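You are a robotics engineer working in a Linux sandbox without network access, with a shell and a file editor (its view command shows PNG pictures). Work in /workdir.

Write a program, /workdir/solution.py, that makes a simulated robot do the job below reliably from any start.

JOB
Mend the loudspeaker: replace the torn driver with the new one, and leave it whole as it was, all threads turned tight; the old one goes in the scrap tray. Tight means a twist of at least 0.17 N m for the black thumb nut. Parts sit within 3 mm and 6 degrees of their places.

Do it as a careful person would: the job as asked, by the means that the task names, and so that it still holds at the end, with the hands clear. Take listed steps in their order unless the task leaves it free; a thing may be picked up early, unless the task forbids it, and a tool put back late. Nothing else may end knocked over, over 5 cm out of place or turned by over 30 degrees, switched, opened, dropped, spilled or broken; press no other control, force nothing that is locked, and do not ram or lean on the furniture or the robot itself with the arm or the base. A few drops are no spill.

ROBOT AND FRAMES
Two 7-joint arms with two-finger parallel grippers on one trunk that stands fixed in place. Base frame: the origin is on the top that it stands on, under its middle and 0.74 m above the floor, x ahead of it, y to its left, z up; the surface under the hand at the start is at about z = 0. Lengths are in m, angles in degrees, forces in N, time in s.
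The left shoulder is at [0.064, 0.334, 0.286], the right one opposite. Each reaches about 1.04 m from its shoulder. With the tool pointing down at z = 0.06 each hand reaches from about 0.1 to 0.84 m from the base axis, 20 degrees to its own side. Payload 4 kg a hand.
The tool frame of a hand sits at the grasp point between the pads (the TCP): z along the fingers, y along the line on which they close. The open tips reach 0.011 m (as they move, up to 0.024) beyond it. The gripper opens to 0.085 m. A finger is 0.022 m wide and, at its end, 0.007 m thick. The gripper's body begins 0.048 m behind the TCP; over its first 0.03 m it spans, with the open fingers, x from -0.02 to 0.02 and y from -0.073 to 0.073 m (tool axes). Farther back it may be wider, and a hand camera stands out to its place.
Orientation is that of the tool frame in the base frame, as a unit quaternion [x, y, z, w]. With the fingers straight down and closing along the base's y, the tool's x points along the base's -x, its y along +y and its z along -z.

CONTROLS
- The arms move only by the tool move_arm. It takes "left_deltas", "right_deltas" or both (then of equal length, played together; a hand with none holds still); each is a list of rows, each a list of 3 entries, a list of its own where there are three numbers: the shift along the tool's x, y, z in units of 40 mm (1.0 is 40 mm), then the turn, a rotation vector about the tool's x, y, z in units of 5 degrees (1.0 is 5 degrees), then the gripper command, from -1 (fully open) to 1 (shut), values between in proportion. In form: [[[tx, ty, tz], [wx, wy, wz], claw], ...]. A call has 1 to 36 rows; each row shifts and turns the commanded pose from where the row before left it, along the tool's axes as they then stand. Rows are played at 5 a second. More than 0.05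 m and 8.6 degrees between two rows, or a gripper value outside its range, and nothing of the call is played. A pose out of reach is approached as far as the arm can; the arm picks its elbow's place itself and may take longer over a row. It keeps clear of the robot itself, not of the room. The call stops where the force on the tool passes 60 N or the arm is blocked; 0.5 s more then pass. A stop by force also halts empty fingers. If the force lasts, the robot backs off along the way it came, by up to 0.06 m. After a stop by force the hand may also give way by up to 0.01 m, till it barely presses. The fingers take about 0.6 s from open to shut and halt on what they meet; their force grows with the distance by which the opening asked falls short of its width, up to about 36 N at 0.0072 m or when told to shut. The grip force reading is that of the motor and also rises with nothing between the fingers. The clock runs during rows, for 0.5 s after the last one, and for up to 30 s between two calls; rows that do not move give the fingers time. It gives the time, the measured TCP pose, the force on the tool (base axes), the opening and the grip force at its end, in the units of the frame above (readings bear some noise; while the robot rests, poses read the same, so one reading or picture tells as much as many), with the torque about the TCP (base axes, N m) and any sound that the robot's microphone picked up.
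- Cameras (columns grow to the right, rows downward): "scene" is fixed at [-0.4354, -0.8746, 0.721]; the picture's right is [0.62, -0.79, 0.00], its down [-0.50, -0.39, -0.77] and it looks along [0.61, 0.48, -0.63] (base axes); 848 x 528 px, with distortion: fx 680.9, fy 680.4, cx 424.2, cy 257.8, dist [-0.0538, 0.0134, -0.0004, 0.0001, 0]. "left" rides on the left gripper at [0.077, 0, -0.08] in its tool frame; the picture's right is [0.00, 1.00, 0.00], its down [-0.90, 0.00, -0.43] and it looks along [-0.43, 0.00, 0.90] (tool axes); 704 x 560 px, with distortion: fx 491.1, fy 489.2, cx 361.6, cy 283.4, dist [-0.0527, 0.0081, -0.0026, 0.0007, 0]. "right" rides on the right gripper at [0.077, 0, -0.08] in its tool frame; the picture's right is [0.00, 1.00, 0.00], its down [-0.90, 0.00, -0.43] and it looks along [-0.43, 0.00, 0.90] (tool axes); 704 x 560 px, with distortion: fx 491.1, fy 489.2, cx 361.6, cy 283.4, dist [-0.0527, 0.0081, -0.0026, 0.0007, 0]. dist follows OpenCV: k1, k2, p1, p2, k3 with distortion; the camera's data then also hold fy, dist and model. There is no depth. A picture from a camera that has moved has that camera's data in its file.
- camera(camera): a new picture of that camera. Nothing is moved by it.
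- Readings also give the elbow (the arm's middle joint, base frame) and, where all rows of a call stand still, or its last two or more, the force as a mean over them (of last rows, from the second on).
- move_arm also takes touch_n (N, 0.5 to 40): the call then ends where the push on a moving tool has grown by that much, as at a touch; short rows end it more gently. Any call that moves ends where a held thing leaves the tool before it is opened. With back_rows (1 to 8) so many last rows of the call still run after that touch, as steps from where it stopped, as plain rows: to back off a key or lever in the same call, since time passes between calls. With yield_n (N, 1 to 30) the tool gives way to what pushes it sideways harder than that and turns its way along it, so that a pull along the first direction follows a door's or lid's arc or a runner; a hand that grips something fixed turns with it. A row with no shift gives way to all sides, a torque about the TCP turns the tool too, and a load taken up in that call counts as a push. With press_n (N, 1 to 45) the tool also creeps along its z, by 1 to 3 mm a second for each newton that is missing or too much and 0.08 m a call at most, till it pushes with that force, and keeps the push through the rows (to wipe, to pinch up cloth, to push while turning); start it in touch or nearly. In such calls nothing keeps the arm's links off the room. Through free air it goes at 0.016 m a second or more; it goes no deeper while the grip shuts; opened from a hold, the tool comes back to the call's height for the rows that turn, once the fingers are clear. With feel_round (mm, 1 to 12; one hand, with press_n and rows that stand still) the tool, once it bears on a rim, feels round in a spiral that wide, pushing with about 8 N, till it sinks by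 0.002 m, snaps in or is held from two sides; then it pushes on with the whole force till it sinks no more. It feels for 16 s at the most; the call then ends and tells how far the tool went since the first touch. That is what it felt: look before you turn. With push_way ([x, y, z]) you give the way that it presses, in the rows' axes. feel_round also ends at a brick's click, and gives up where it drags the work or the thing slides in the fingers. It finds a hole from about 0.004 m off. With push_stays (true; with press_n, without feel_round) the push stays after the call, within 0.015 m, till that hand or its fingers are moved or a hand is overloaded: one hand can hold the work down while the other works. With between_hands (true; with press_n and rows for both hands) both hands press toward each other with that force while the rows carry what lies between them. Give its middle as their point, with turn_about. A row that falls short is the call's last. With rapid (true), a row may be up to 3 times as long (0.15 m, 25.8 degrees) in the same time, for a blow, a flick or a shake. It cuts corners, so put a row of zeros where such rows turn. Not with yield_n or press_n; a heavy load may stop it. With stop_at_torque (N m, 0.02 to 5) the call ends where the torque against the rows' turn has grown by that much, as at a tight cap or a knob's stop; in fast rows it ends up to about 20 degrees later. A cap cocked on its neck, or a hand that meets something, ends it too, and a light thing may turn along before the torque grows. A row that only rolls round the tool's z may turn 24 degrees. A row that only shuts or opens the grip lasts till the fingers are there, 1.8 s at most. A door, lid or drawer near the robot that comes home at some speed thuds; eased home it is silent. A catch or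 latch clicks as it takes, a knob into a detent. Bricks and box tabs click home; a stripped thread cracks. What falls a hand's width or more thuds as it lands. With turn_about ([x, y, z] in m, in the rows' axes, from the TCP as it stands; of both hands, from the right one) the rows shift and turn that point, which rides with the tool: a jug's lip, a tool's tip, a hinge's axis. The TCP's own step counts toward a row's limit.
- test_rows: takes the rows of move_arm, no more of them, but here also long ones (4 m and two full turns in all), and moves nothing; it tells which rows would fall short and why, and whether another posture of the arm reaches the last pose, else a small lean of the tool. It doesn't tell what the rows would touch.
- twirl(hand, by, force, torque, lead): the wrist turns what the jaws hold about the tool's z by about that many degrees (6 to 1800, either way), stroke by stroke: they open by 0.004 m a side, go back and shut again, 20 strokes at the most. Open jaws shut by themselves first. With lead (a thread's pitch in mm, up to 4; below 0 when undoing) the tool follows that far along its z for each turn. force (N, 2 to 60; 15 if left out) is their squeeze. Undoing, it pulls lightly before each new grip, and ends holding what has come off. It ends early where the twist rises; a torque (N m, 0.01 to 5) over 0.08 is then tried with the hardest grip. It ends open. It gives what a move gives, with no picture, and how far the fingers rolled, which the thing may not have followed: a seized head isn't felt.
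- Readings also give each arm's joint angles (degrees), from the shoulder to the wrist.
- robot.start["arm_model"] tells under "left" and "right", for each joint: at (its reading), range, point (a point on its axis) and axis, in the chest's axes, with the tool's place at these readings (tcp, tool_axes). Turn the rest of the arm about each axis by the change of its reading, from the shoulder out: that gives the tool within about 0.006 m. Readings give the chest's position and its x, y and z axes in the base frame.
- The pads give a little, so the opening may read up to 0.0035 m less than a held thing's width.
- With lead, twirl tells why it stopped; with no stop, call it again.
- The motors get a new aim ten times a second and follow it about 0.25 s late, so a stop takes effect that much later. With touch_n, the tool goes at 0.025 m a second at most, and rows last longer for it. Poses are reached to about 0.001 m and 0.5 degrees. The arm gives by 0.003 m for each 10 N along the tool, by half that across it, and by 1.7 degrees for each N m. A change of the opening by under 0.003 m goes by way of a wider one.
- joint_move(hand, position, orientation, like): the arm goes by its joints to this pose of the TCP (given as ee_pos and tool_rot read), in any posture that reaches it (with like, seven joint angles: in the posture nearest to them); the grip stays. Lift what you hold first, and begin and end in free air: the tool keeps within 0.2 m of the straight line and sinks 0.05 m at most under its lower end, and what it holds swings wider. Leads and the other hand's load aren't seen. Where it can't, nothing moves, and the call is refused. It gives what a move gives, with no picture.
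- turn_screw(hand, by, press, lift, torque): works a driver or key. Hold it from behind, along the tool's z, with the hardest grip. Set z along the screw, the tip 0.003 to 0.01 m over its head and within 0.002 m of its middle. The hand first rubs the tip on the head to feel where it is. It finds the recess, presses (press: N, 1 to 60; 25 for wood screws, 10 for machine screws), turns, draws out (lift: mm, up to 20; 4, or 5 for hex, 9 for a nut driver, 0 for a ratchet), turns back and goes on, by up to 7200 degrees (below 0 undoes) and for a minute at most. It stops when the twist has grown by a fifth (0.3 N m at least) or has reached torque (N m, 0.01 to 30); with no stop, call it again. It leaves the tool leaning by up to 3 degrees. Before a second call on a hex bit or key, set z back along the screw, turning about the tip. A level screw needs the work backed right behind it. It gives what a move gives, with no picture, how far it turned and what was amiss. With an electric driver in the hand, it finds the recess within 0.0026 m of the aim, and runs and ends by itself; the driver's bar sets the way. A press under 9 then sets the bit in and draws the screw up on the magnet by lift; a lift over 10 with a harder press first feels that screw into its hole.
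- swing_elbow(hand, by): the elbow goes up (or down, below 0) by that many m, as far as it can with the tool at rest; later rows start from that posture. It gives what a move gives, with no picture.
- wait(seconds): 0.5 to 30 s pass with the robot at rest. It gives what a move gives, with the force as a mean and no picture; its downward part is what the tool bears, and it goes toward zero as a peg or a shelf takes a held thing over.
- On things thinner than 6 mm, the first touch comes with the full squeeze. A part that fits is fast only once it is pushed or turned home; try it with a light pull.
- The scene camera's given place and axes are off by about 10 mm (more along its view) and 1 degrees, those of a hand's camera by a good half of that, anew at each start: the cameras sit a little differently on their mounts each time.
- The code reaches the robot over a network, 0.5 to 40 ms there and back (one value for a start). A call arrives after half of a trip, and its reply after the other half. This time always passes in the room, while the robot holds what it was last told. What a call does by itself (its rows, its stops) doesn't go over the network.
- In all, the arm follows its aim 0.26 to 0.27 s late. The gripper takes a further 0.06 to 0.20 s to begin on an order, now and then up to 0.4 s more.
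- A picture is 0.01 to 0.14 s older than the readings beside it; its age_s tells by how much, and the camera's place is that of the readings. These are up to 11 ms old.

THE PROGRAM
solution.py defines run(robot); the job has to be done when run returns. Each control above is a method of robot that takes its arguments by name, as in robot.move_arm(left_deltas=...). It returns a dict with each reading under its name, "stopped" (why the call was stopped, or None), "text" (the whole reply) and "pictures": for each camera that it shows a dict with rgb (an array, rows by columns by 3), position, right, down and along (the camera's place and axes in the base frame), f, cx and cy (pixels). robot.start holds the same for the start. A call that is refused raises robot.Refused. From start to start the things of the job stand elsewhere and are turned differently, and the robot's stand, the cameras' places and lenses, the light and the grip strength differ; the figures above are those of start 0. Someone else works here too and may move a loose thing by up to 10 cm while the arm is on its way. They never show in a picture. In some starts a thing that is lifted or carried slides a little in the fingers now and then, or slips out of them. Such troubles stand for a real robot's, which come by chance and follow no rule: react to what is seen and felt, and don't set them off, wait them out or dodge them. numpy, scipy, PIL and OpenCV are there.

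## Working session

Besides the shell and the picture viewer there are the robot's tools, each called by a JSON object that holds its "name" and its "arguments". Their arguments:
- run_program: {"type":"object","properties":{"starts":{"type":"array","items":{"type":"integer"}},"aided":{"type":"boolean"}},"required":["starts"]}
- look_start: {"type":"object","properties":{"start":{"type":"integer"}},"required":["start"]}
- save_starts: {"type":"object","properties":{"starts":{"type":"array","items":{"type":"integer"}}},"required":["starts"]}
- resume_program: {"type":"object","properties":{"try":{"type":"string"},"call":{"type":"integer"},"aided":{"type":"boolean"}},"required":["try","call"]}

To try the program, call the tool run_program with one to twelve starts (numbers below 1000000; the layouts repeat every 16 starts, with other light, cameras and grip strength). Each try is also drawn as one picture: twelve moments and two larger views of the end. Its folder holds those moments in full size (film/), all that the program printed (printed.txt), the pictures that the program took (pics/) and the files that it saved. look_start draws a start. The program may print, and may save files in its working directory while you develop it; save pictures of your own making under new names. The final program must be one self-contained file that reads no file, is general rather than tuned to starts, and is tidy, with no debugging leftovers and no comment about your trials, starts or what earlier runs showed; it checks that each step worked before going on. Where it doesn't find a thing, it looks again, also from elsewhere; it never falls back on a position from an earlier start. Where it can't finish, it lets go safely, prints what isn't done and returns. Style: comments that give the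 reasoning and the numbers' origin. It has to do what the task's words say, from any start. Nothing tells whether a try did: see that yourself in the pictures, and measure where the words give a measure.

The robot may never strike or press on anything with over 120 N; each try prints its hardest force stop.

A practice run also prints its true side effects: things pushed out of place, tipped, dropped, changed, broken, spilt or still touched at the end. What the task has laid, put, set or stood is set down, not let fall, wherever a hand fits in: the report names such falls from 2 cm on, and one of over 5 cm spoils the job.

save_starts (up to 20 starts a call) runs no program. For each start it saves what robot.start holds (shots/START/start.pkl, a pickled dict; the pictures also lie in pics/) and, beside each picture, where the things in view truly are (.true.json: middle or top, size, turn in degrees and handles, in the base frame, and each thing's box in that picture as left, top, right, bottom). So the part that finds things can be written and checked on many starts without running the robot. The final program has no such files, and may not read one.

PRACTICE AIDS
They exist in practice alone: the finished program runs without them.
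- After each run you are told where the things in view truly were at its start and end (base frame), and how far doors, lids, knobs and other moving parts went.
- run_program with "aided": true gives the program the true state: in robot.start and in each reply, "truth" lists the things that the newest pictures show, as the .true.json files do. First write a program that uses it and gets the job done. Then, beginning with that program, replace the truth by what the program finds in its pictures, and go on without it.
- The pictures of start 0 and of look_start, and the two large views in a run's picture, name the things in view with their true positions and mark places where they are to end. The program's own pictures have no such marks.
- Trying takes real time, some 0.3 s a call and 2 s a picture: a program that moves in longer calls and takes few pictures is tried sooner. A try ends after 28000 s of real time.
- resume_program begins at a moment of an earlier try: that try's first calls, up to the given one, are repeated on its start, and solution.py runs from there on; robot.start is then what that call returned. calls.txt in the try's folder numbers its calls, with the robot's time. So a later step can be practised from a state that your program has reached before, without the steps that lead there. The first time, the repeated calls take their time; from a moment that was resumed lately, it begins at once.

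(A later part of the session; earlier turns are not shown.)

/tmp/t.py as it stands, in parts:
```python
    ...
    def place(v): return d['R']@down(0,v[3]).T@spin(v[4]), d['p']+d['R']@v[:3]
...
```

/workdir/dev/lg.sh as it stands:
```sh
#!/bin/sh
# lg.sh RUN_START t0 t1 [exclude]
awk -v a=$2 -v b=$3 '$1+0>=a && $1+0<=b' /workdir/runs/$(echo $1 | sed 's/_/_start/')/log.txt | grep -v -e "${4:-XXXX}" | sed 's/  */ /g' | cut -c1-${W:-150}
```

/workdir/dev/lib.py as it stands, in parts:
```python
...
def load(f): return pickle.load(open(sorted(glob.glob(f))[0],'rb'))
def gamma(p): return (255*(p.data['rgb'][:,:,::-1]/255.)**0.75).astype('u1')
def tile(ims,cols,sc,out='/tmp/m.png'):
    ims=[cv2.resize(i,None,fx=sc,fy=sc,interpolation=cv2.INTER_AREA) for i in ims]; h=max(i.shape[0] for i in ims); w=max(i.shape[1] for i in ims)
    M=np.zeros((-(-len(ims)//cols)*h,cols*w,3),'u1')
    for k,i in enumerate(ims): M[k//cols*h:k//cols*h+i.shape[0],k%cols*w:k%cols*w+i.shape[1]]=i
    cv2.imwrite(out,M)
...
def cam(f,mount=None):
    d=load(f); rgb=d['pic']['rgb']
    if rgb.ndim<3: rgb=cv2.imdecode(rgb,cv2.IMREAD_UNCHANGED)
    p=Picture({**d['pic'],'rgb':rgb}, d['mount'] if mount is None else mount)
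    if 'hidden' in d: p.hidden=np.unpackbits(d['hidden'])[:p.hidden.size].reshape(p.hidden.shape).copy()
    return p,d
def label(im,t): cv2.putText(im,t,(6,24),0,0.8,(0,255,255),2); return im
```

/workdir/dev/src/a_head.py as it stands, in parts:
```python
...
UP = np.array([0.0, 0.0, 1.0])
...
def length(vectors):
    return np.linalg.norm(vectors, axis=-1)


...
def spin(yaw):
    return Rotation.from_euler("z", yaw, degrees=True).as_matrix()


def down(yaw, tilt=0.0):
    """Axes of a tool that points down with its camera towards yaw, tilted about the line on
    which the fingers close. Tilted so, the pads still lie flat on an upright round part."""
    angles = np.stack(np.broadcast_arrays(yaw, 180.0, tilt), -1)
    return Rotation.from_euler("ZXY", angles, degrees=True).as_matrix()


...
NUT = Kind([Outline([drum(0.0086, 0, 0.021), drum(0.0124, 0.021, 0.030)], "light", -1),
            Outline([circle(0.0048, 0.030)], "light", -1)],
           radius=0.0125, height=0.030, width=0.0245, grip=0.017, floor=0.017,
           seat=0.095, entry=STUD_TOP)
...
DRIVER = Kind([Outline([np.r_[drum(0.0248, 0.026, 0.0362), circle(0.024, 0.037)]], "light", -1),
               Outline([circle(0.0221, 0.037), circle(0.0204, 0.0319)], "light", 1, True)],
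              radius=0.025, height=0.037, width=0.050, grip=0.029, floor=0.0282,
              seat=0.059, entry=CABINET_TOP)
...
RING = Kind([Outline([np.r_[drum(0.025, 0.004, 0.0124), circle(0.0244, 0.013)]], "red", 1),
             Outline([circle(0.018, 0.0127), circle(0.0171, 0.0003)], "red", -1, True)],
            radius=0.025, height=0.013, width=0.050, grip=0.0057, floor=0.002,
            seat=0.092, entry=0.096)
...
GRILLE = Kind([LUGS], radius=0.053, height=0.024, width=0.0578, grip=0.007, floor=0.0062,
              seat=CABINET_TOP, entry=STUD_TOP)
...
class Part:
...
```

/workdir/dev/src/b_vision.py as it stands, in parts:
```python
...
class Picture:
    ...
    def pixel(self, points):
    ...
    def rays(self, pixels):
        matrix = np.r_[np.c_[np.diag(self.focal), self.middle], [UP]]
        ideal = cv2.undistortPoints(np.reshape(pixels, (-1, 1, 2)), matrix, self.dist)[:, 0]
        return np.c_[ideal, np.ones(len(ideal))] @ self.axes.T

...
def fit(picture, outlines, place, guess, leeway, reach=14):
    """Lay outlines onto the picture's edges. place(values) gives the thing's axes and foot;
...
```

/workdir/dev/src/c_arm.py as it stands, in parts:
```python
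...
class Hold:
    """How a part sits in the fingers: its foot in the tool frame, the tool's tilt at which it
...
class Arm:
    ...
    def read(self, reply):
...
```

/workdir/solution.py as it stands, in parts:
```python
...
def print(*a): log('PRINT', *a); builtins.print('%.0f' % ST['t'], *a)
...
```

View /tmp/m.png

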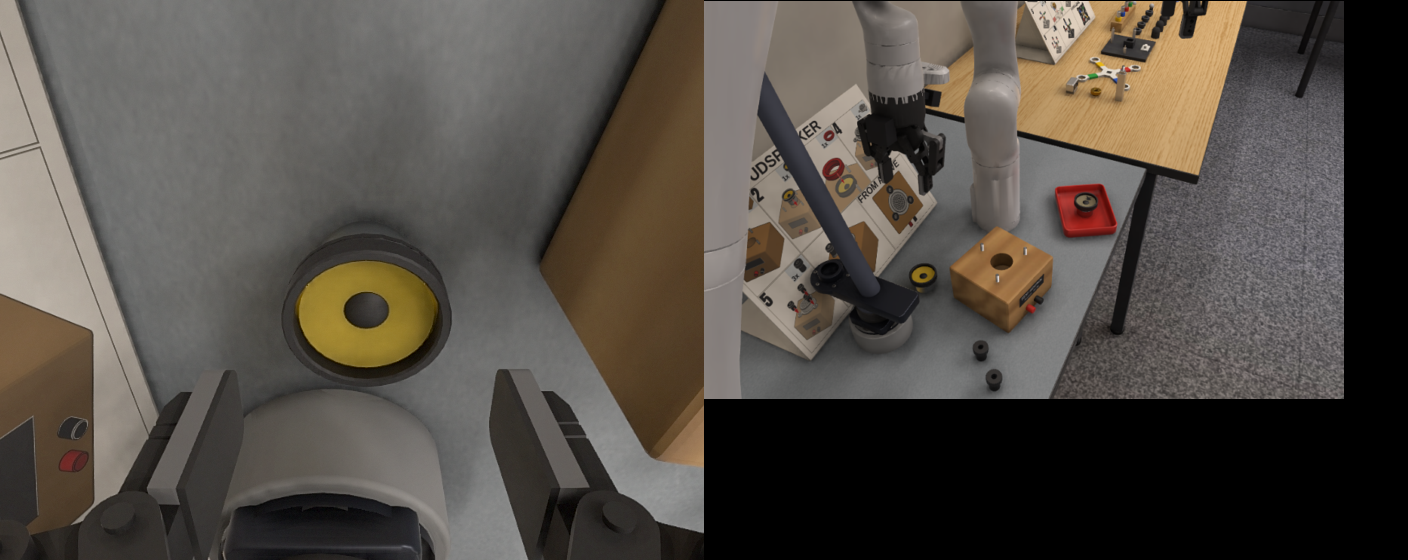

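```bash
cd /workdir; cat > /tmp/a.py <<'E'
exec(open('/workdir/dev/lib.py').read())
np.set_printoptions(precision=3)
p,d=cam('/workdir/runs/017_start117/cam_0915*')
def on(px,z):
    r=p.rays(np.array(px,float)); return p.place+r*((z-p.place[2])/r[:,2:])
print(on([[28,0],[158,425],[542,265]],0)); print(on([[652,458]],0.085))
print([t for t in d['truth'] if 'leaflet' in t['name'] or 'cabinet' in t['name']])
E
python3 /tmp/a.py; W=170 sh dev/lg.sh 017_117 933 960 | grep -e creep -e plan
```

```text
[[-0.077  0.193  0.   ]
 [-0.079  0.025  0.   ]
 [ 0.079  0.108  0.   ]]
[[0.076 0.11  0.085]]
[{'name': 'loudspeaker cabinet', 'centre': [0.161, 0.154, 0.051], 'size': [0.13, 0.144, 0.102], 'yaw': 77.0, 'tilt': 0, 'foot_top_z': [0.0, 0.102]}, {'name': 'loudspeaker leaflet', 'centre': [-0.172, 0.105, 0.133], 'size': [0.42, 0.193, 0.265], 'yaw': 91.0, 'tilt': 0, 'foot_top_z': [0.0, 0.265]}]
 935.0 plan_pick the new driver in its place right (15.2 111.2 49.3 y90.0 t-6.0) (155.2 155.6 108.3 y45.0 t-6.0)
 944.4 creep True to 49.3 at (15.6 110.3 57.2 y90.0 t-6.1) f [-0.3 1. 0.5]
 947.1 plan_pick the new driver in its place right (15.2 111.4 49.3 y90.0 t-6.0) (155.2 155.6 108.3 y45.0 t-6.0)
 956.7 creep True to 49.3 at (13.2 112.2 54.5 y90.0 t-5.9) f [-0.3 -0.3 -0.6]
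```

```bash
cd /workdir; W=140 sh dev/lg.sh 017_123 175 262 | head -42; W=140 sh dev/lg.sh 017_123 948 1428 | grep -v -e creep | tail -22
```

```text
 177.3 drive left (30.8 -157.0 229.9 y-135.0 t-12.0) top 0.23 q [104. 35. 11.] elb 0.02
 184.5 drive left (141.8 -202.3 220.0 y-210.0 t30.0) top 0.23 q [ 67. 54. -11.] elb 0.03
 189.2 drive left (30.8 -190.2 229.9 y-225.0 t-12.0) top 0.23 q [95. 27. -6.] elb 0.02
 192.8 drive left (134.5 -177.2 159.5 y-240.0 t0.0) top 0.23 q [ 74. 36. -13.] elb 0.04
 192.8 calibrate left [ 1.2 -0.3 -0.1] [-0.265 -0.173 -0.255] n 492 rms 0.41
 192.8 replan: the arm has been elsewhere meanwhile
 192.8 plan_turning nut 1 left tilt -5.0 -9..63 at 39
 214.4 swing left [ 98. 36. 19. 83. -17. 60. -114.]
 214.4 drive left (67.9 -208.0 171.1 y38.7 t-5.0) top 0.20 q [98. 36. 19.] elb 0.04
 214.4 test: left hand would fall short: row 4, 5, 6, 7 (row 4: the arm would meet the robot's body; short by 0.0 m and 5.0 degrees; no clea
 214.4 test: left hand would fall short: row 4, 5, 6, 7 (row 4: the arm would meet the other arm; short by 0.001 m and 8.0 degrees; no clear
 214.4 stroke_ends [31. 63.]
 214.4 replan: the hand cannot turn there
 214.4 plan_turning nut 1 left tilt -5.0 -241..-177 at -225
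 234.8 swing left [ 80. 37. -20. 83. 18. 60. 121.]
 234.8 drive left (64.9 -207.8 171.1 y-225.3 t-5.0) top 0.17 q [ 80. 37. -20.] elb 0.06
 234.8 test: left hand would fall short: row 5, 6, 7 (row 5: the arm would meet the robot's body; short by 0.001 m and 8.0 degrees; no clear
 234.8 test: left hand would fall short: row 4, 5, 6, 7 (row 4: the arm would meet the other arm; short by 0.0 m and 3.0 degrees; no clear p
 234.8 stroke_ends [-241. -217.]
 234.8 replan: the hand cannot turn there
 234.8 plan_turning nut 1 left tilt -10.0 -9..55 at 55
 256.2 swing left [ 103. 34. 29. 90. -28. 55. -119.]
 256.2 drive left (68.6 -206.0 171.8 y54.7 t-10.0) top 0.17 q [103. 34. 29.] elb 0.07
 256.2 test: left hand would fall short: row 7, 8, 9 (row 7: the arm would meet the robot's body; short by 0.0 m and 7.0 degrees; no clear p
 256.2 test: left hand would fall short: row 7, 8, 9 (row 7: the arm would meet the other arm; short by 0.001 m and 8.0 degrees; no clear po
 256.2 stroke_ends [23. 55.]
 256.2 replan: the hand cannot turn there
 256.2 plan_turning nut 1 left tilt -10.0 -233..-177 at -225
1016.4 plan_turning nut 1 left tilt 10.0 -193..-145 at -153
1023.0 drive left (69.9 -207.5 171.8 y-153.3 t10.0) top 0.17 q [ 74. 36. -16.] elb 0.05
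1023.0 test: left hand would fall short: row 3, 4, 5, 6 (row 3: the arm would meet the robot's body; short by 0.0 m and 3.0 degrees; no clea
1023.0 test: left hand would fall short: row 3, 4, 5, 6 (row 3: the arm would meet the other arm; short by 0.001 m and 7.0 degrees; no clear
1023.0 stroke_ends [-153. -145.]
1023.0 replan: the hand cannot turn there
1023.0 plan_turning nut 1 left tilt 10.0 -41..7 at -33
1033.0 drive left (62.9 -207.1 171.8 y-33.3 t10.0) top 0.17 q [109. 36. 24.] elb 0.06
1033.0 test: left hand would fall short: row 4, 5, 6 (row 4: the arm would meet the robot's body; short by 0.001 m and 8.0 degrees; no clear
1033.0 test: left hand would fall short: row 4, 5, 6 (row 4: the arm would meet the other arm; short by 0.001 m and 8.0 degrees; no clear po
1033.0 stroke_ends [-41. -25.]
1033.0 replan: the hand cannot turn there
1033.0 plan_turning nut 1 left tilt -10.0 -9..47 at -9
1033.0 test: left hand would fall short: row 10, 11 (row 10: the arm would meet the other arm; short by 0.125 m and 0.0 degrees; no clear po
1033.0 replan: the robot would fall short
1033.0 plan_turning nut 1 left tilt 0.0 23..71 at 71
1044.0 swing left [ 103. 39. 24. 79. -17. 66. -147.]
1044.0 drive left (66.3 -209.3 170.2 y70.7 t0.0) top 0.17 q [103. 39. 24.] elb 0.06
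1044.0 stroke_ends [23. 71.]
1045.2 see_cabinet True [0.86] [ 91.9 -172.2] 144.57 | err [-0.1 0.2 0. ] yaw 0.6 tilt 0
1427.5 PRINT Trying to take off nut 1: nut 1 is not in the fingers as it should be
1427.5 PRINT Not done: take off nut 1; take off nut 2; take off nut 3; put the grille on the table; put the spacer ring on the table; put th
```

```bash
cd /workdir; W=160 sh dev/lg.sh 017_118 1195 1226 likely | tail -8; echo; W=160 sh dev/lg.sh 017_138 1895 1956 | tail -14; echo;  W=160 sh dev/lg.sh 017_138 1617 1690 | tail -22
```

```text
1198.6 drive left (60.8 69.5 200.6 y60.0 t0.0) top 0.26 q [ 60. 3. -30.] elb 0.02
1221.8 PRINT Trying to screw on nut 1: the left arm fell short
1221.8 STEP 10 screw on nut 1 calls 523 cpu 35
1225.4 drive left (164.7 -122.0 340.4 y-180.0 t12.0) top 0.34 q [98. 28. 49.] elb 0.09

1907.6 see_hold nut 3 [0.95 0.74] foot-plan [-1. -0.3 2.2] dtilt -0.0 w 0.025 | err [-1. -0.6 -1.6] yaw 123.0 tilt 1
1907.6 see_cabinet True [1.] [ 226.6 -225.7] 256.19 | err [ 0.1 -0.1 0. ] yaw 0.2 tilt 0
1911.4 creep True to 131.6 at (197.3 -257.6 141.6 y27.1 t-0.8) f [-0.5 0.8 -0.2]
1929.5 text ['the left tool went since the first touch: [-0.0047, 0.0017, -0.0006]']
1929.5 FORCE [-9.0, -5.0, 4.4] [0.1918, -0.2559, 0.1355]
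1929.5 feel_round (191.6 -256.1 135.6 y23.8 t-1.4) None
1929.5 stroke_ends [-93. 83.]
1933.5 FORCE [-7.4, -3.4, 4.7] [0.1967, -0.2574, 0.1351]
1941.6 PRINT Trying to screw on nut 3: the left arm fell short
1943.6 STEP 12 screw on nut 3 calls 985 cpu 37
1943.6 plan_turning nut 3 left tilt 0.0 -93..75 at -13
1951.4 drive left (196.3 -257.0 170.2 y-13.0 t0.0) top 0.20 q [73. 47. -8.] elb 0.03
1951.4 stroke_ends [-93. 75.]
1952.7 see_cabinet True [0.94] [ 228.2 -225.3] 255.46 | err [0.7 0.3 0. ] yaw -0.5 tilt 0

1657.2 FORCE [-11.5, -2.7, 41.2] [0.4891, -0.0021, 0.2308]
1658.5 FORCE [-11.0, -2.3, 41.5] [0.4895, -0.0021, 0.2308]
1660.3 STOP stopped in row 7 (left hand): the held thing left the tool; the commanded pose is now the measured one [0.4342, 0.0116, 0.2108] [0.3, -1.4, 0.7] 0.0
1660.3 PRINT Trying to screw on nut 2: it left the fingers
1660.3 STEP 11 screw on nut 2 calls 856 cpu 33
1664.3 drive left (315.5 30.7 340.4 y-30.0 t12.0) top 0.34 q [50. 4. -3.] elb 0.01
1664.3 likely nut 2 [array([300.6, 40.5]), array([472.7, 7.6]), array([495.2, 32.6]), array([460.4, 152.5]), array([409.5, 203.9]), array([ 271.5, -163.9]), arr
1667.7 drive left (292.1 45.5 202.5 y-30.0 t12.0) top 0.34 q [51. 9. -4.] elb 0.01
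1667.7 likely nut 2 [array([299.5, 39.4])]
1667.7 find_part nut 2 [1. 1.] [300. 39.9 0. ] | err [ 0. -0.1 0. ] yaw 114.0 tilt 0
1667.7 plan_turning nut 2 left tilt 0.0 -169..23 at -73
1667.7 plan_pick nut 2 in its place left (300.0 39.9 40.2 y-30.0 t0.0) (213.8 -184.0 135.2 y-75.0 t0.0)
1671.9 drive left (300.0 39.9 75.2 y-30.0 t0.0) top 0.20 q [49. 30. -2.] elb 0.01
1671.9 see_part nut 2 True [1. 0.87] [300.2 39.8 0. ] | err [ 0.2 -0.2 0. ] yaw 114.0 tilt 0
1678.6 creep False to 40.2 at (300.2 40.2 39.0 y-29.9 t0.1) f [ 0.6 -0.1 -0.3]
1681.7 see_hold nut 2 [0.86 0.93] foot-plan [-0.8 -0.3 -0.7] dtilt 0.0 w 0.0247 | err [-0. 0.1 -0. ] yaw 113.0 tilt 1
1681.7 plan_turning nut 2 left tilt 0.0 -169..23 at -73
1686.8 drive left (213.7 -184.9 169.5 y-73.3 t0.0) top 0.20 q [ 65. 38. -15.] elb 0.04
1686.8 see_hold nut 2 [0.87 0.52] foot-plan [-0.6 -0.5 -0.7] dtilt 0.0 w 0.0247 | err [0.3 0. 0.4] yaw 69.0 tilt 1
1686.8 see_cabinet True [0.94] [ 226.2 -226.1] 256.30 | err [-0.3 0.4 0. ] yaw -0.7 tilt 0
1688.9 see_hold nut 2 [0.87 0.52] foot-plan [-0.6 -0.5 -0.7] dtilt 0.0 w 0.0247 | err [0.6 0.4 0.2] yaw 69.0 tilt 1
1688.9 see_cabinet True [0.92] [ 226.6 -226.3] 256.29 | err [0.1 0.2 0. ] yaw -0.7 tilt 0
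```

```bash
cd /workdir; W=170 sh dev/lg.sh 017_138 1617 1657 | tail -16; W=170 sh dev/lg.sh 017_118 1150 1200 | tail -8;
```

```text
1620.5 plan_turning nut 2 left tilt 0.0 -169..23 at -73
1620.5 plan_pick nut 2 in its place left (299.9 39.9 40.2 y-115.0 t0.0) (213.8 -184.0 135.2 y-75.0 t0.0)
1627.2 drive right (267.8 -450.0 420.0 y-30.0 t0.0) top 0.42 q [-18. -10. 9.] elb 0.02
1633.4 drive left (299.9 39.9 75.2 y-115.0 t0.0) top 0.42 q [ 41. 31. -13.] elb 0.04
1634.3 see_part nut 2 False [1. 0.35] [299.9 39.9 0. ] | err [-0.1 -0.1 0. ] yaw 114.0 tilt 0
1639.3 drive left (290.9 24.3 340.4 y-120.0 t12.0) top 0.34 q [ 25. 8. -22.] elb 0.03
1639.3 likely nut 2 [array([300.7, 40.7]), array([419.1, 189.9]), array([390.5, 221.6]), array([548.9, 61.5]), array([40.6, 5. ]), array([32.6, 32.7])]
1642.7 drive left (305.7 49.3 202.5 y-120.0 t12.0) top 0.34 q [ 24. 16. -18.] elb 0.04
1642.7 likely nut 2 [array([300.5, 40.5])]
1642.7 find_part nut 2 [1. 0.79] [299.9 39.7 0. ] | err [-0.1 -0.3 0. ] yaw 114.0 tilt 0
1642.7 replan: nut 2 was moved
1642.7 plan_pick nut 2 in its place left (299.9 39.7 40.2 y-110.0 t0.0) (213.8 -184.0 135.2 y-75.0 t0.0)
1646.7 drive left (299.9 39.7 75.2 y-110.0 t0.0) top 0.20 q [ 42. 31. -11.] elb 0.04
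1646.7 see_part nut 2 False [1. 0.43] [299.9 39.7 0. ] | err [-0.1 -0.3 0. ] yaw 114.0 tilt 0
1651.7 drive left (295.2 22.4 340.4 y-105.0 t12.0) top 0.34 q [ 28. 7. -18.] elb 0.02
1651.7 likely nut 2 [array([499.7, 6. ]), array([501. , 108.9]), array([530.5, 27. ]), array([324.5, 288.7]), array([33.3, 1.4]), array([ 16.7, -31.1])]
1166.7 drive left (182.7 -122.0 75.2 y-115.0 t0.0) top 0.20 q [81. 38. 9.] elb 0.02
1166.7 see_part nut 1 False [1. 0.33] [ 182.7 -122. 0. ] | err [-0.3 -0. 0. ] yaw 8.0 tilt 0
1171.7 drive left (173.7 -137.6 340.4 y-120.0 t12.0) top 0.34 q [75. 17. 6.] elb 0.01
1171.7 likely nut 1 [array([50.4, 0.5]), array([46.7, 45.1]), array([-18.2, -28.3])]
1179.3 drive left (94.3 -24.9 195.6 y-210.0 t25.0) top 0.34 q [ 62. 28. -12.] elb 0.03
1179.3 likely nut 1 [array([65.2, 17.9])]
1198.6 drive left (60.8 69.5 200.6 y60.0 t0.0) top 0.26 q [ 60. 3. -30.] elb 0.02
1198.6 likely nut 1 [array([35.1, 31.9]), array([58.8, 25.4])]
```

```bash
cd /workdir; W=190 sh dev/lg.sh 017_121 640 690 likely | head -20; grep -l "left the tool" runs/*/log.txt; for f in $(grep -l "left the tool" runs/*/log.txt); do grep -m2 "left the tool" $f | cut -c1-220; done
```

```text
 650.3 creep False to 139.7 at (200.8 -259.5 138.1 y75.0 t0.2) f [ 1.6 1.6 -0.6]
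 652.3 creep False to 146.7 at (200.1 -259.7 146.1 y75.0 t0.1) f [0.1 0.6 0.1]
 654.1 see_hold nut 2 [0.97 1. ] foot-plan [-1.4 -0.1 -1.2] dtilt -0.0 w 0.0249 | err [-0.3 -0.4 -0.2] yaw 70.0 tilt 0
 665.1 STOP stopped in row 12 (left hand): the held thing left the tool; the commanded pose is now the measured one [0.2197, -0.0799, 0.071] [-0.6, 0.2, 0.3] 0.0
 665.1 PRINT Trying to take off nut 2: it left the fingers
 668.7 STEP 2 take off nut 2 calls 268 cpu 13
 668.7 STEP 3 take off nut 3 calls 268 cpu 13
 668.7 plan_turning nut 3 left tilt 0.0 -138..54 at -82
 672.9 drive left (247.9 -321.0 170.2 y-81.9 t0.0) top 0.20 q [76. 59. 10.] elb 0.01
 672.9 stroke_ends [-138. 54.]
 673.9 see_cabinet True [0.98] [ 241.9 -276.8] 307.48 | err [0.7 0.1 0. ] yaw -0.5 tilt 0
 680.6 creep False to 135.2 at (248.5 -320.7 137.0 y-82.0 t0.1) f [ 0.4 -0.3 0.2]
runs/008_start14/log.txt
runs/008_start62/log.txt
runs/010_start14/log.txt
runs/017_start121/log.txt
runs/017_start138/log.txt
runs/017_start143/log.txt
lift t421 [ 223.3 -240.3  131.2] yaw -43.4 f [-1.   1.4 -0.6] tz 0.01 w 0.0 28.2 q3 6 stopped in row 10 (left hand): the held thing left the tool; the commanded pose is now the
lift t433 [ 224.9 -241.9  127.1] yaw -43.3 f [-1.6  0.6  0.1] tz -0.01 w 0.0002 34.1 q3 -2 stopped in row 6 (left hand): the held thing left the tool; the commanded pose is now the 
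turn 5 t954 [ 290.4 -282.4  108.9] yaw 48.7 f [ 0.1 -0.2  2.7] tz 0.01 w 0.0003 27.9 q3 14 stopped in row 2 (left hand): the held thing left the tool; the commanded pose is now the 
     s allow a turn about the tool's z of: [310.0, -70.0] | chest position: [0.0001, 0.0001, 0.2858] | chest axes: [[1.0, 0.0, 0.0], [0.0, 1.0, 0.0], [0.0, 0.0, 1.0]] | stopped in row 2 (left hand): the held thing left t
 665.1    STOP stopped in row 12 (left hand): the held thing left the tool; the commanded pose is now the measured one [0.2197, -0.0799, 0.071] [-0.6, 0.2, 0.3] 0.0
1660.3    STOP stopped in row 7 (left hand): the held thing left the tool; the commanded pose is now the measured one [0.4342, 0.0116, 0.2108] [0.3, -1.4, 0.7] 0.0368
1871.4    STOP stopped in row 4 (left hand): the held thing left the tool; the commanded pose is now the measured one [0.2312, -0.2074, 0.1368] [-1.4, 1.5, 0.9] 0.0002
```

```bash
cd /workdir; cat > dev/holds.py <<'E'
exec(open('/workdir/dev/lib.py').read())
KINDS={'black thumb nut':NUT,'round grille':GRILLE,'red spacer ring':RING,'torn driver':DRIVER,'new driver':DRIVER}
def true_foot(t):
    ft=np.r_[t['centre'][:2],t['foot_top_z'][0]]
    if 'grille' in t['name']: ft[:2]-=spin(t['yaw'])[:2,:2]@[0,0.0092]
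    return ft
def held(run):
    out=[]
    for f in sorted(glob.glob(f'/workdir/runs/{run}/cam_*.pkl')):
        d=pickle.load(open(f,'rb'))
        if not d['hold']: continue
        est=d['p']+d['R']@d['hold'][0]
        c=[t for t in d['truth'] if t['name'] in KINDS and 'centre' in t and abs(KINDS[t['name']].width-d['w'])<0.004]
        if not c: continue
        t=min(c,key=lambda t:length(true_foot(t)-est))
        if length(true_foot(t)-est)>0.02: continue
        out.append((f,t,(true_foot(t)-d['p'])@d['R'],d['hold']))
    return out
if __name__=='__main__':
    import sys
    for run in sorted(os.listdir('/workdir/runs')):
        if not run.startswith(sys.argv[1]): continue
        H=held(run); last=None; s=''
        for f,t,foot,h in H:
            tt=float(f[-10:-4]); new=last is None or last[1]!=t['name'] or tt-last[0]>45
            if new: ref=foot
            elif length((foot-ref))>0.0017 or t['tilt']>2: s+=f" {tt:.0f}:{t['name'][-4:]}{np.round((foot-ref)*1000,1)}t{t['tilt']}"
            if new and length(foot-h[0])>0.0017: s+=f" FIRST{tt:.0f}:{t['name'][-4:]}{np.round((foot-h[0])*1000,1)}t{t['tilt']}"
            last=tt,t['name']
        print(run,len(H),s)
E
python3 dev/holds.py 017
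```

```text
017_start112 31  327: nut[-2.   0.  -0.2]t0 FIRST978: nut[-1.7 -0.6  0. ]t0 988: nut[ 1.8 -0.  -0.5]t0 990: nut[1.8 0.5 0.1]t1
017_start114 42  1040:ring[-0.9 -0.5 -3.2]t1 1042:ring[-0.9  0.2 -2. ]t2 1050:ring[-0.6 -0.4 -2.2]t1 1058:ring[-0.4 -0.5 -2.8]t1 1073:ring[-0.  -0.3 -2.9]t1 1087:ring[ 0.1 -0.8 -2.8]t1 1104:ring[-0.2 -0.5 -3.1]t0 1130:ring[-0.6 -0.6 -2.5]t1 1131:ring[ 0.  -0.5 -2.4]t1 1138:ring[-0.1 -0.5 -3. ]t1
017_start117 12  852:ring[-2.3 -1.4 -0.3]t0
017_start118 31  FIRST384: nut[-0.5 -0.2 -2.2]t1
017_start121 30  1133:ring[-1.6  0.4  0.6]t1 1143:ring[-1.5  0.1  1.6]t3
017_start123 2 
017_start124 30  620: nut[ 0.8  0.  -3. ]t0 1078: nut[-1.7 -0.9 -0.2]t1 1080: nut[-1.3 -1.  -0.3]t0 FIRST1300: nut[ 0.2 -0.2 -3. ]t0
017_start131 33  FIRST865:ring[-1.5 -1.   0.5]t0 999:ring[-1.2 -0.1  0.5]t3
017_start138 36  1102:ring[ 1.4 -0.4 -1.3]t0 FIRST1143:ille[-1.7  0.9  0.1]t0
017_start143 32  1028:ring[-1.1 -1.1  1. ]t1 FIRST1071:ille[-2.3  0.4  0.8]t0 1077:ille[ 0.9 -1.4 -0.5]t0
```

```bash
cd /workdir; W=170 sh dev/lg.sh 017_124 608 630 ; W=170 sh dev/lg.sh 017_124 1290 1316;  W=170 sh dev/lg.sh 017_114 1020 1052 see_cab
```

```text
 620.5 drive left (179.7 -100.2 73.9 y-80.0 t-0.0) top 0.20 q [84. 36. 13.] elb 0.03
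 620.5 see_hold nut 2 [0.45 0.35] foot-plan [-0.7 -0.2 -3.8] dtilt -1.1 w 0.0238 | err [-0.3 1.3 -1.2] yaw -65.0 tilt 0
 625.0 creep True to 30.4 at (180.8 -102.4 35.2 y-79.9 t-0.9) f [-0.2 0.4 0.3]
 627.9 see_part nut 2 True [1. 0.54] [ 181.1 -102.7 0. ] | err [0.1 0.3 0. ] yaw -64.0 tilt 0
 627.9 STEP 3 take off nut 3 calls 254 cpu 13
 627.9 plan_turning nut 3 left tilt 0.0 -168..24 at -72
1296.5 creep False to 40.2 at (181.7 -102.5 39.1 y-80.1 t-0.2) f [ 1. -0.1 0.5]
1299.5 see_hold nut 2 [0.33 0.27] foot-plan [-1.3 -0.2 -2.1] dtilt -1.0 w 0.0242 | err [-0.2 1.4 -1.8] yaw -65.0 tilt 0
1299.5 plan_turning nut 2 left tilt -1.0 -92..84 at -12
1306.4 drive left (204.3 -237.3 168.1 y-11.9 t-1.0) top 0.20 q [85. 45. 21.] elb 0.05
1306.4 see_hold nut 2 [0.91 0.96] foot-plan [-1.6 -0.4 -2.3] dtilt -0.0 w 0.0242 | err [-0.9 0.9 -1.7] yaw 3.0 tilt 1
1306.4 see_cabinet True [0.95] [ 245.3 -245. ] 318.80 | err [-0.1 0.9 0. ] yaw -0.2 tilt 0
1308.0 see_hold nut 2 [0.84 0.96] foot-plan [-1.6 -0.4 -2.3] dtilt -0.0 w 0.0242 | err [-0.7 1.2 -1.1] yaw 3.0 tilt 1
1308.0 see_cabinet True [0.93] [ 245.4 -244.9] 318.81 | err [0. 1. 0.] yaw -0.2 tilt 0
1312.4 creep True to 127.1 at (202.9 -236.8 131.7 y-12.1 t-1.2) f [-1.5 1.9 1.8]
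1312.4 stroke_ends [-92. 84.]
1314.5 stroke True 2128 off [0. 0. 0.] f [-1.8 1.3 2.2] q3 11 w 0.0242
1025.7 drive left (260.9 -398.2 60.3 y-105.0 t12.0) top 0.20 q [70. 70. -7.] elb 0.02
1025.7 see_part the spacer ring True [1. 0.93] [ 259.7 -402. 0. ] | err [-0.3 -0. 0. ] yaw -8.0 tilt 0
1031.9 creep False to 25.3 at (259.8 -398.6 25.7 y-105.2 t12.1) f [-0.9 1. 0.3]
1035.6 see_hold the spacer ring [1. 1.] foot-plan [-0.6 -0.1 0.1] dtilt 0.0 w 0.0489 | err [ 0.2 0.5 -0.2] yaw -2.0 tilt 0
1040.5 drive left (205.1 -230.5 155.5 y-105.0 t12.0) top 0.20 q [67. 38. -8.] elb 0.03
1040.5 see_hold the spacer ring [0.94 0.78] foot-plan [-2. -0.1 -1.8] dtilt 1.1 w 0.0485 | err [-0.3 0.9 -1.6] yaw -1.0 tilt 1
1042.5 see_hold the spacer ring [0.98 0.96] foot-plan [-0.4 -0.2 -3. ] dtilt -2.2 w 0.0485 | err [ 0.1 -0.4 1.2] yaw 0.0 tilt 2
1045.6 creep True to 108.5 at (206.3 -232.3 118.5 y-104.9 t10.9) f [-1.2 0.3 0.6]
1047.7 creep False to 122.5 at (206.6 -232.2 122.4 y-104.9 t10.9) f [-0.3 0.4 -0.2]
1048.7 creep False to 122.5 at (206.5 -232.1 122.2 y-104.9 t10.9) f [0.2 0.1 0.2]
1050.0 see_hold the spacer ring [0.98 0.92] foot-plan [-0.6 -0.1 -3.1] dtilt 0.0 w 0.0485 | err [-0.3 0. 0.9] yaw 0.0 tilt 1
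```

```bash
cd /workdir; cat > /tmp/a.py <<'E'
__name__='x'
exec(open('/workdir/dev/holds.py').read())
ims=[]
for s in (112,114,118,121,123,124,131,138,143,117):
    H=[h for h in held(f'017_start{s}') if 'nut' in h[1]['name']]
    for f,t,foot,h in [H[0],H[-1]]:
        p,d=cam(f); im=gamma(p); c=p.pixel(true_foot(t)+UP*0.018).astype(int)
        ims.append(label(cv2.resize(im[c[1]-85:c[1]+85,c[0]-75:c[0]+75],None,fx=2,fy=2,interpolation=cv2.INTER_CUBIC),f'{s} {f[-10:-6]}'))
tile(ims,5,1.0)
E
python3 /tmp/a.py
```

```text
(no output)
```

View /tmp/m.png

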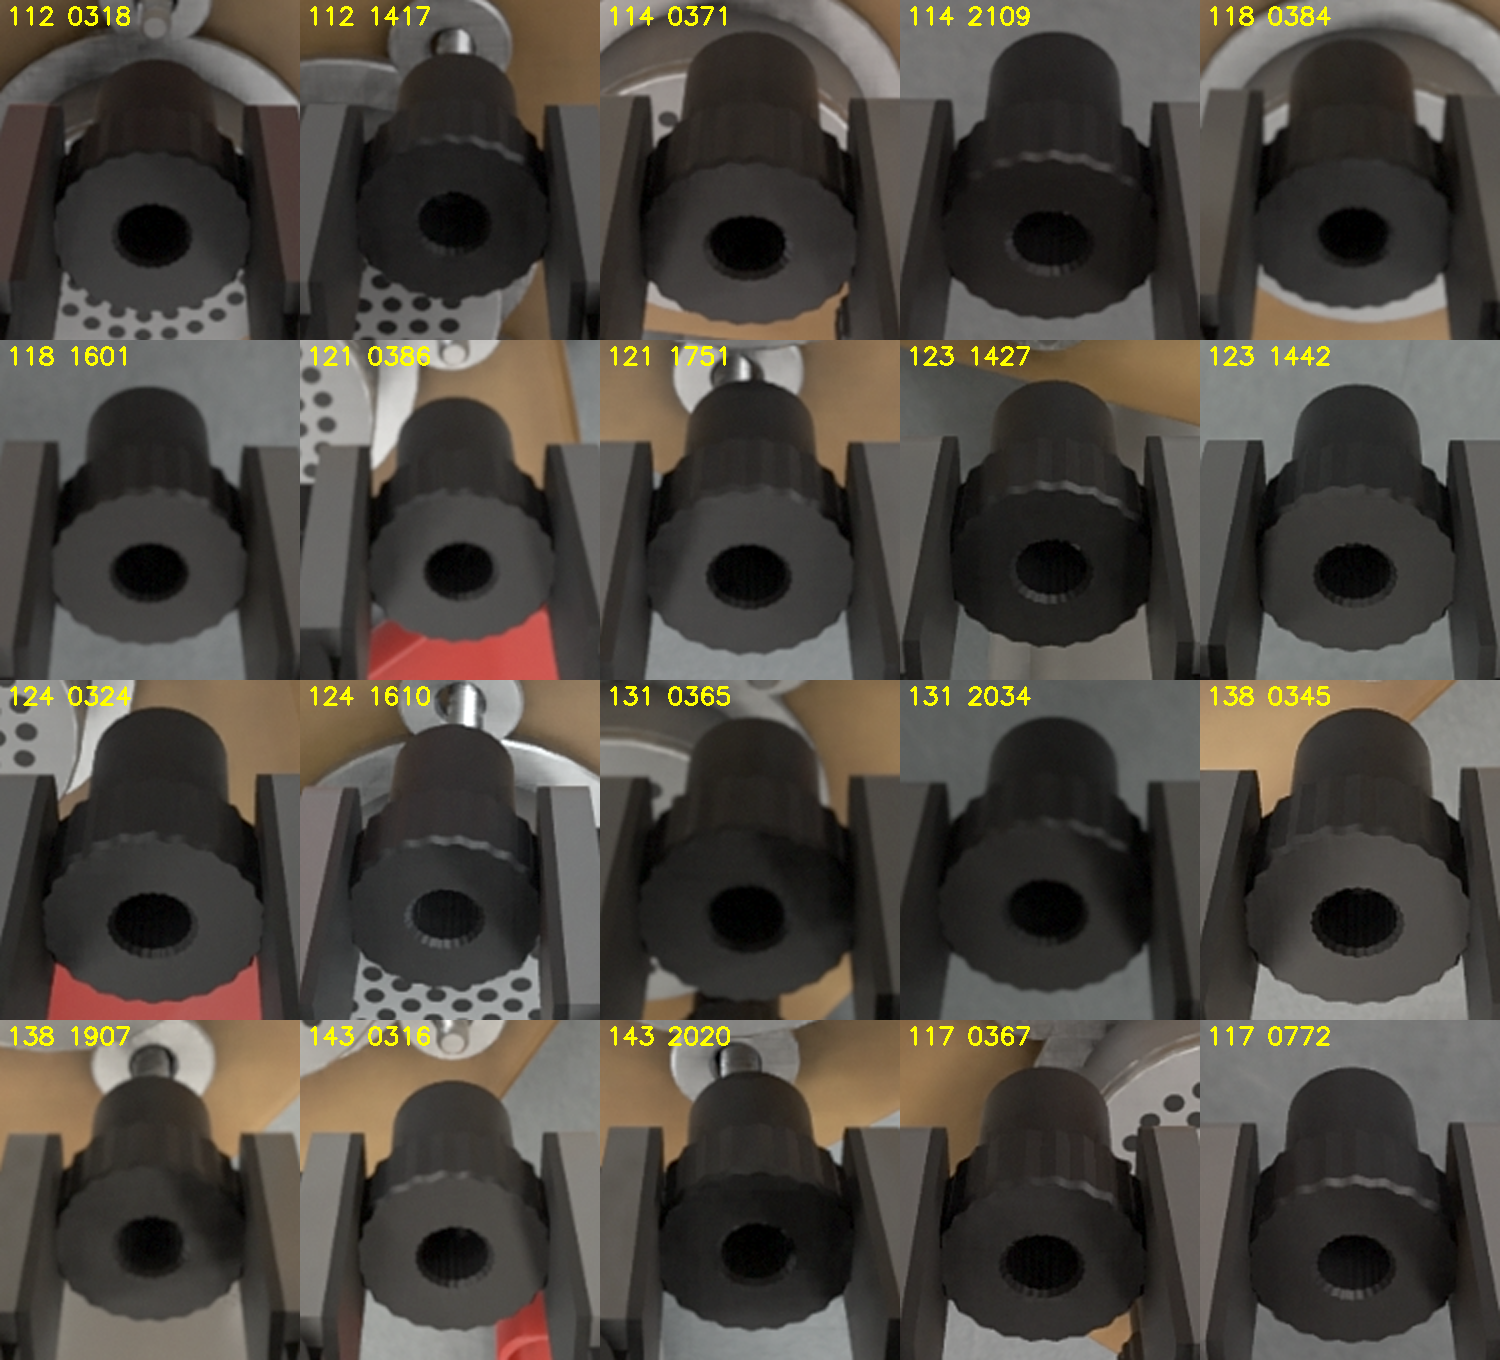

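```bash
cd /workdir; cat > dev/holdfit.py <<'E'
__name__='x'
exec(open('/workdir/dev/holds.py').read())
np.set_printoptions(precision=1,suppress=True,linewidth=220)
STARTS=(112,114,118,121,123,124,131,138,143,117)
def carries(key,runs=None):
    out=[]
    for run in runs or [f'017_start{s}' for s in STARTS]:
        last=None
        for f,t,foot,h in held(run):
            tt=float(f[-10:-4]); new=last is None or last[1]!=t['name'] or tt-last[0]>45; last=tt,t['name']
            if key in t['name']:
                if new: out.append([])
                p,d=cam(f); out[-1].append((run[-3:]+':%d'%tt,p,d,t,foot))
    return out
def loosefit(p,d,kind,outlines,h,lee,reach=10):
    hold=Hold(Part('',kind,0),h[0].copy(),h[1],h[2]); middle=UP*kind.grip; tool,place=d['R'],d['p']
    def pose(v):
        axes=tool@down(0,v[3]).T@spin(v[4]); return axes,place+tool@v[:3]-axes@middle
    g=np.r_[hold.foot+hold.axes()@middle,hold.tilt,hold.turn]
    v,sh=fit(p,outlines,pose,g,lee,reach)
    return v-g,sh,pose(v)
E
cat > /tmp/a.py <<'E'
exec(open('/workdir/dev/holdfit.py').read())
C=carries('nut')
rows=[]
for c in C:
    n,p,d,t,foot=c[0]
    dv,sh,_=loosefit(p,d,NUT,NUT.outlines[:1],d['hold'],(0.003,0.0005,0.003,0.3,1e-6))
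    dv2,sh2,_=loosefit(p,d,NUT,NUT.outlines[:1],d['hold'],(0.003,0.0005,0.003,3,1e-6))
    rows.append(np.r_[dv[:3]*1000,dv2[:3]*1000,dv2[3]])
    print(n,dv[:3]*1000,'%.2f'%sh[0],dv2[:3]*1000,'%.1f %.2f'%(dv2[3],sh2[0]),'true',(foot-d['hold'][0])*1000)
print(np.median(rows,0),np.std(rows,0))
E
python3 /tmp/a.py | sed 's/  */ /g'
```

```text
112:318 [-1. 0.1 1.1] 0.74 [-1. 0.1 1. ] 0.1 0.74 true [ 0.8 -0.3 0. ]
112:525 [-0.8 -0. 1. ] 1.00 [-0.7 0. 0.8] 0.6 1.00 true [ 0.3 -1.2 -0.4]
112:723 [-0.1 -0. 0.4] 1.00 [ 0.2 -0. -0.1] 0.7 0.98 true [ 1.4 -0.1 -0.7]
112:977 [-0.8 -0. 0.8] 1.00 [-0.6 0. 0.6] 0.4 1.00 true [-1.7 -0.6 0. ]
112:1192 [-0.3 0. 0.7] 0.93 [-0.1 0. 0.3] 0.7 0.95 true [-0.1 -1. -0.2]
112:1410 [-0.4 0. 1.1] 1.00 [-0.2 0. 0.8] 0.8 1.00 true [ 0.8 -1.3 -0.2]
114:371 [-0.6 -0.1 1. ] 1.00 [-0.5 -0.1 1. ] 0.0 1.00 true [0.4 0.3 0.2]
114:587 [-0.7 -0.3 1. ] 0.85 [-0.4 -0.3 0.7] 1.1 0.88 true [0. 0.1 0.3]
114:823 [-1.1 -0.2 0.1] 0.64 [ 0.2 -0.2 -1. ] 3.0 0.81 true [ 0.3 -0.1 -1.2]
114:1197 [-0.8 -0.1 0.7] 0.97 [-0.7 -0.1 0.6] 0.3 0.92 true [ 0.3 -0.1 -0.3]
114:1752 [-0.7 -0.1 1.1] 0.99 [-0.6 -0.1 1. ] 0.5 0.99 true [-0.2 0. 0.1]
114:2076 [-1. -0.1 0.6] 0.90 [-0.8 -0.1 0.5] 0.7 0.90 true [ 0.2 -0.1 -0.1]
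118:384 [-0.8 -0.1 -1.2] 1.00 [ 0.8 -0.2 -2.6] -5.5 0.80 true [-0.5 -0.2 -2.2]
118:598 [-0.7 -0.1 1.1] 0.97 [-0. -0. 0.4] 1.4 1.00 true [0.4 0.1 0.4]
118:807 [-0.7 -0.1 1. ] 1.00 [-0.6 -0.1 0.9] 0.2 1.00 true [ 0.4 -0.5 -0.1]
118:1299 [-1. -0. 1.1] 1.00 [-1. -0. 1.1] 0.2 1.00 true [-0. 0.5 0.2]
118:1571 [-1.1 -0.1 1.3] 1.00 [-1. -0.1 1.1] 0.4 1.00 true [-0.1 -0.4 0.1]
121:386 [-1.6 -0. 0.4] 0.89 [-1.6 -0. 0.3] 0.3 0.89 true [-0.6 -0.8 -0.3]
121:654 [-0.9 -0.1 0.2] 0.97 [-0.7 -0.1 0.1] 0.5 0.97 true [-0.4 0.1 -0.2]
121:872 [-1.4 -0.3 0.2] 0.83 [-0.5 -0.2 -0.7] 2.2 0.91 true [-0.3 -0.5 -0.3]
121:1293 [-0.3 -0.1 0.7] 0.91 [-0.2 -0.1 0.6] 0.5 0.92 true [ 0.6 0.5 -0.3]
121:1745 [-0.6 -0.1 0.6] 0.92 [-0.5 -0.1 0.5] 0.4 0.92 true [-0. -0.1 0.1]
123:1427 [-0.7 0.1 0.6] 1.00 [-0.5 0.1 0.4] 0.6 1.00 true [-0.9 0.1 0.2]
124:324 [-0.2 -0.1 0.2] 0.99 [-0.1 -0.1 0. ] 0.7 0.99 true [-0.5 -0.7 -0.2]
124:607 [-0.5 -0.3 0.3] 0.92 [-0.4 -0.3 0.2] 0.6 0.92 true [-0.4 -0.4 -0.7]
124:814 [-0.9 -0.5 -0. ] 0.86 [-0.3 -0.4 -0.5] 1.6 0.88 true [-0.2 -0.9 -0.3]
124:1071 [-0.4 -0.2 0.3] 0.90 [-0.3 -0.2 0.2] 0.9 0.90 true [ 0.6 1.1 -0.1]
124:1299 [-1. -0.3 -1.5] 0.98 [-0.7 -0.3 -1.7] 0.7 1.00 true [ 0.2 -0.2 -3. ]
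124:1602 [-0.6 -0.3 0.2] 0.92 [-0.2 -0.3 -0.1] 0.9 0.98 true [-0.2 0. -0.8]
131:365 [-0.7 -0.4 0.9] 0.85 [-0.5 -0.3 0.7] 0.4 0.85 true [ 0.2 0. -0.4]
131:568 [-0.5 -0.2 0.1] 0.82 [-0.2 -0.2 -0.1] 0.6 0.82 true [ 0.1 0.2 -0.7]
131:775 [-0.7 -0.3 1.3] 1.00 [-0.6 -0.3 1.2] 0.4 1.00 true [0.2 0.1 0.2]
131:1060 [-1.1 -0.2 1.6] 0.98 [-1. -0.2 1.5] 0.7 1.00 true [-0.7 0.3 0.4]
131:1549 [-0.8 -0.3 0.9] 1.00 [-0.8 -0.3 0.9] 0.1 1.00 true [-0.7 0.5 0.1]
131:2003 [-0.4 -0.2 1.4] 0.97 [-0.2 -0.2 1.2] 0.6 0.95 true [0.1 0.7 0.3]
138:345 [-0.1 -0.2 -0.2] 1.00 [-0. -0.2 -0.2] 0.4 0.99 true [ 0. -1.1 -1.1]
138:628 [-0.1 -0.3 0.3] 0.95 [ 0. -0.3 0.2] 0.2 0.93 true [ 0.3 0.5 -1.1]
138:839 [-0.5 -0.3 0.6] 1.00 [-0.2 -0.3 0.3] 0.5 1.00 true [-0.5 -0.4 -1. ]
138:1176 [-0.5 -0.4 0.3] 0.90 [-0.4 -0.4 0.1] 0.7 0.90 true [-1.6 0.4 -0.4]
138:1681 [-1.2 -0.4 1.1] 0.93 [-1.1 -0.4 1. ] 0.4 0.93 true [-0.5 -0.2 -0. ]
138:1892 [-1.3 -0.2 1.5] 1.00 [-1.1 -0.2 1.3] 0.4 1.00 true [-0.3 0.6 -0.3]
143:316 [-0.7 0. 0.6] 0.95 [-0.5 0. 0.3] 0.5 0.98 true [ 1.1 -0.2 -0.4]
143:593 [-0.4 -0.1 0.1] 1.00 [-0.2 -0.1 -0.1] 0.6 1.00 true [ 0.4 -0.3 -0.4]
143:805 [ 0.1 -0.1 0.3] 1.00 [ 0.3 -0.1 0. ] 0.5 1.00 true [ 0.5 -0.5 -0.5]
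143:1105 [-0.7 -0.1 1.4] 0.98 [-0.5 -0. 1.2] 0.5 0.95 true [-0.5 -1.1 0.6]
143:1507 [-0.5 -0.1 0.8] 1.00 [-0.3 -0.1 0.7] 0.5 1.00 true [ 0.2 -0.5 0. ]
143:2011 [ 0.1 -0. 0.1] 0.84 [ 0.3 -0.1 -0.1] 0.5 0.84 true [ 0.3 -0.5 0.5]
117:367 [-0.7 0.1 0.9] 0.88 [-0.3 0.1 0.5] 1.0 0.87 true [ 1. 0.9 -0.1]
117:565 [ 0.1 -0.1 0.2] 0.97 [ 0.4 -0.1 -0.1] 0.8 0.98 true [ 0.7 0.8 -0.3]
117:765 [-0.6 -0.2 0.9] 0.98 [-0.4 -0.2 0.7] 0.8 0.97 true [ 0.7 0.3 -0.5]
[-0.7 -0.1 0.7 -0.4 -0.1 0.4 0.5] [0.4 0.1 0.6 0.4 0.1 0.7 1. ]
```

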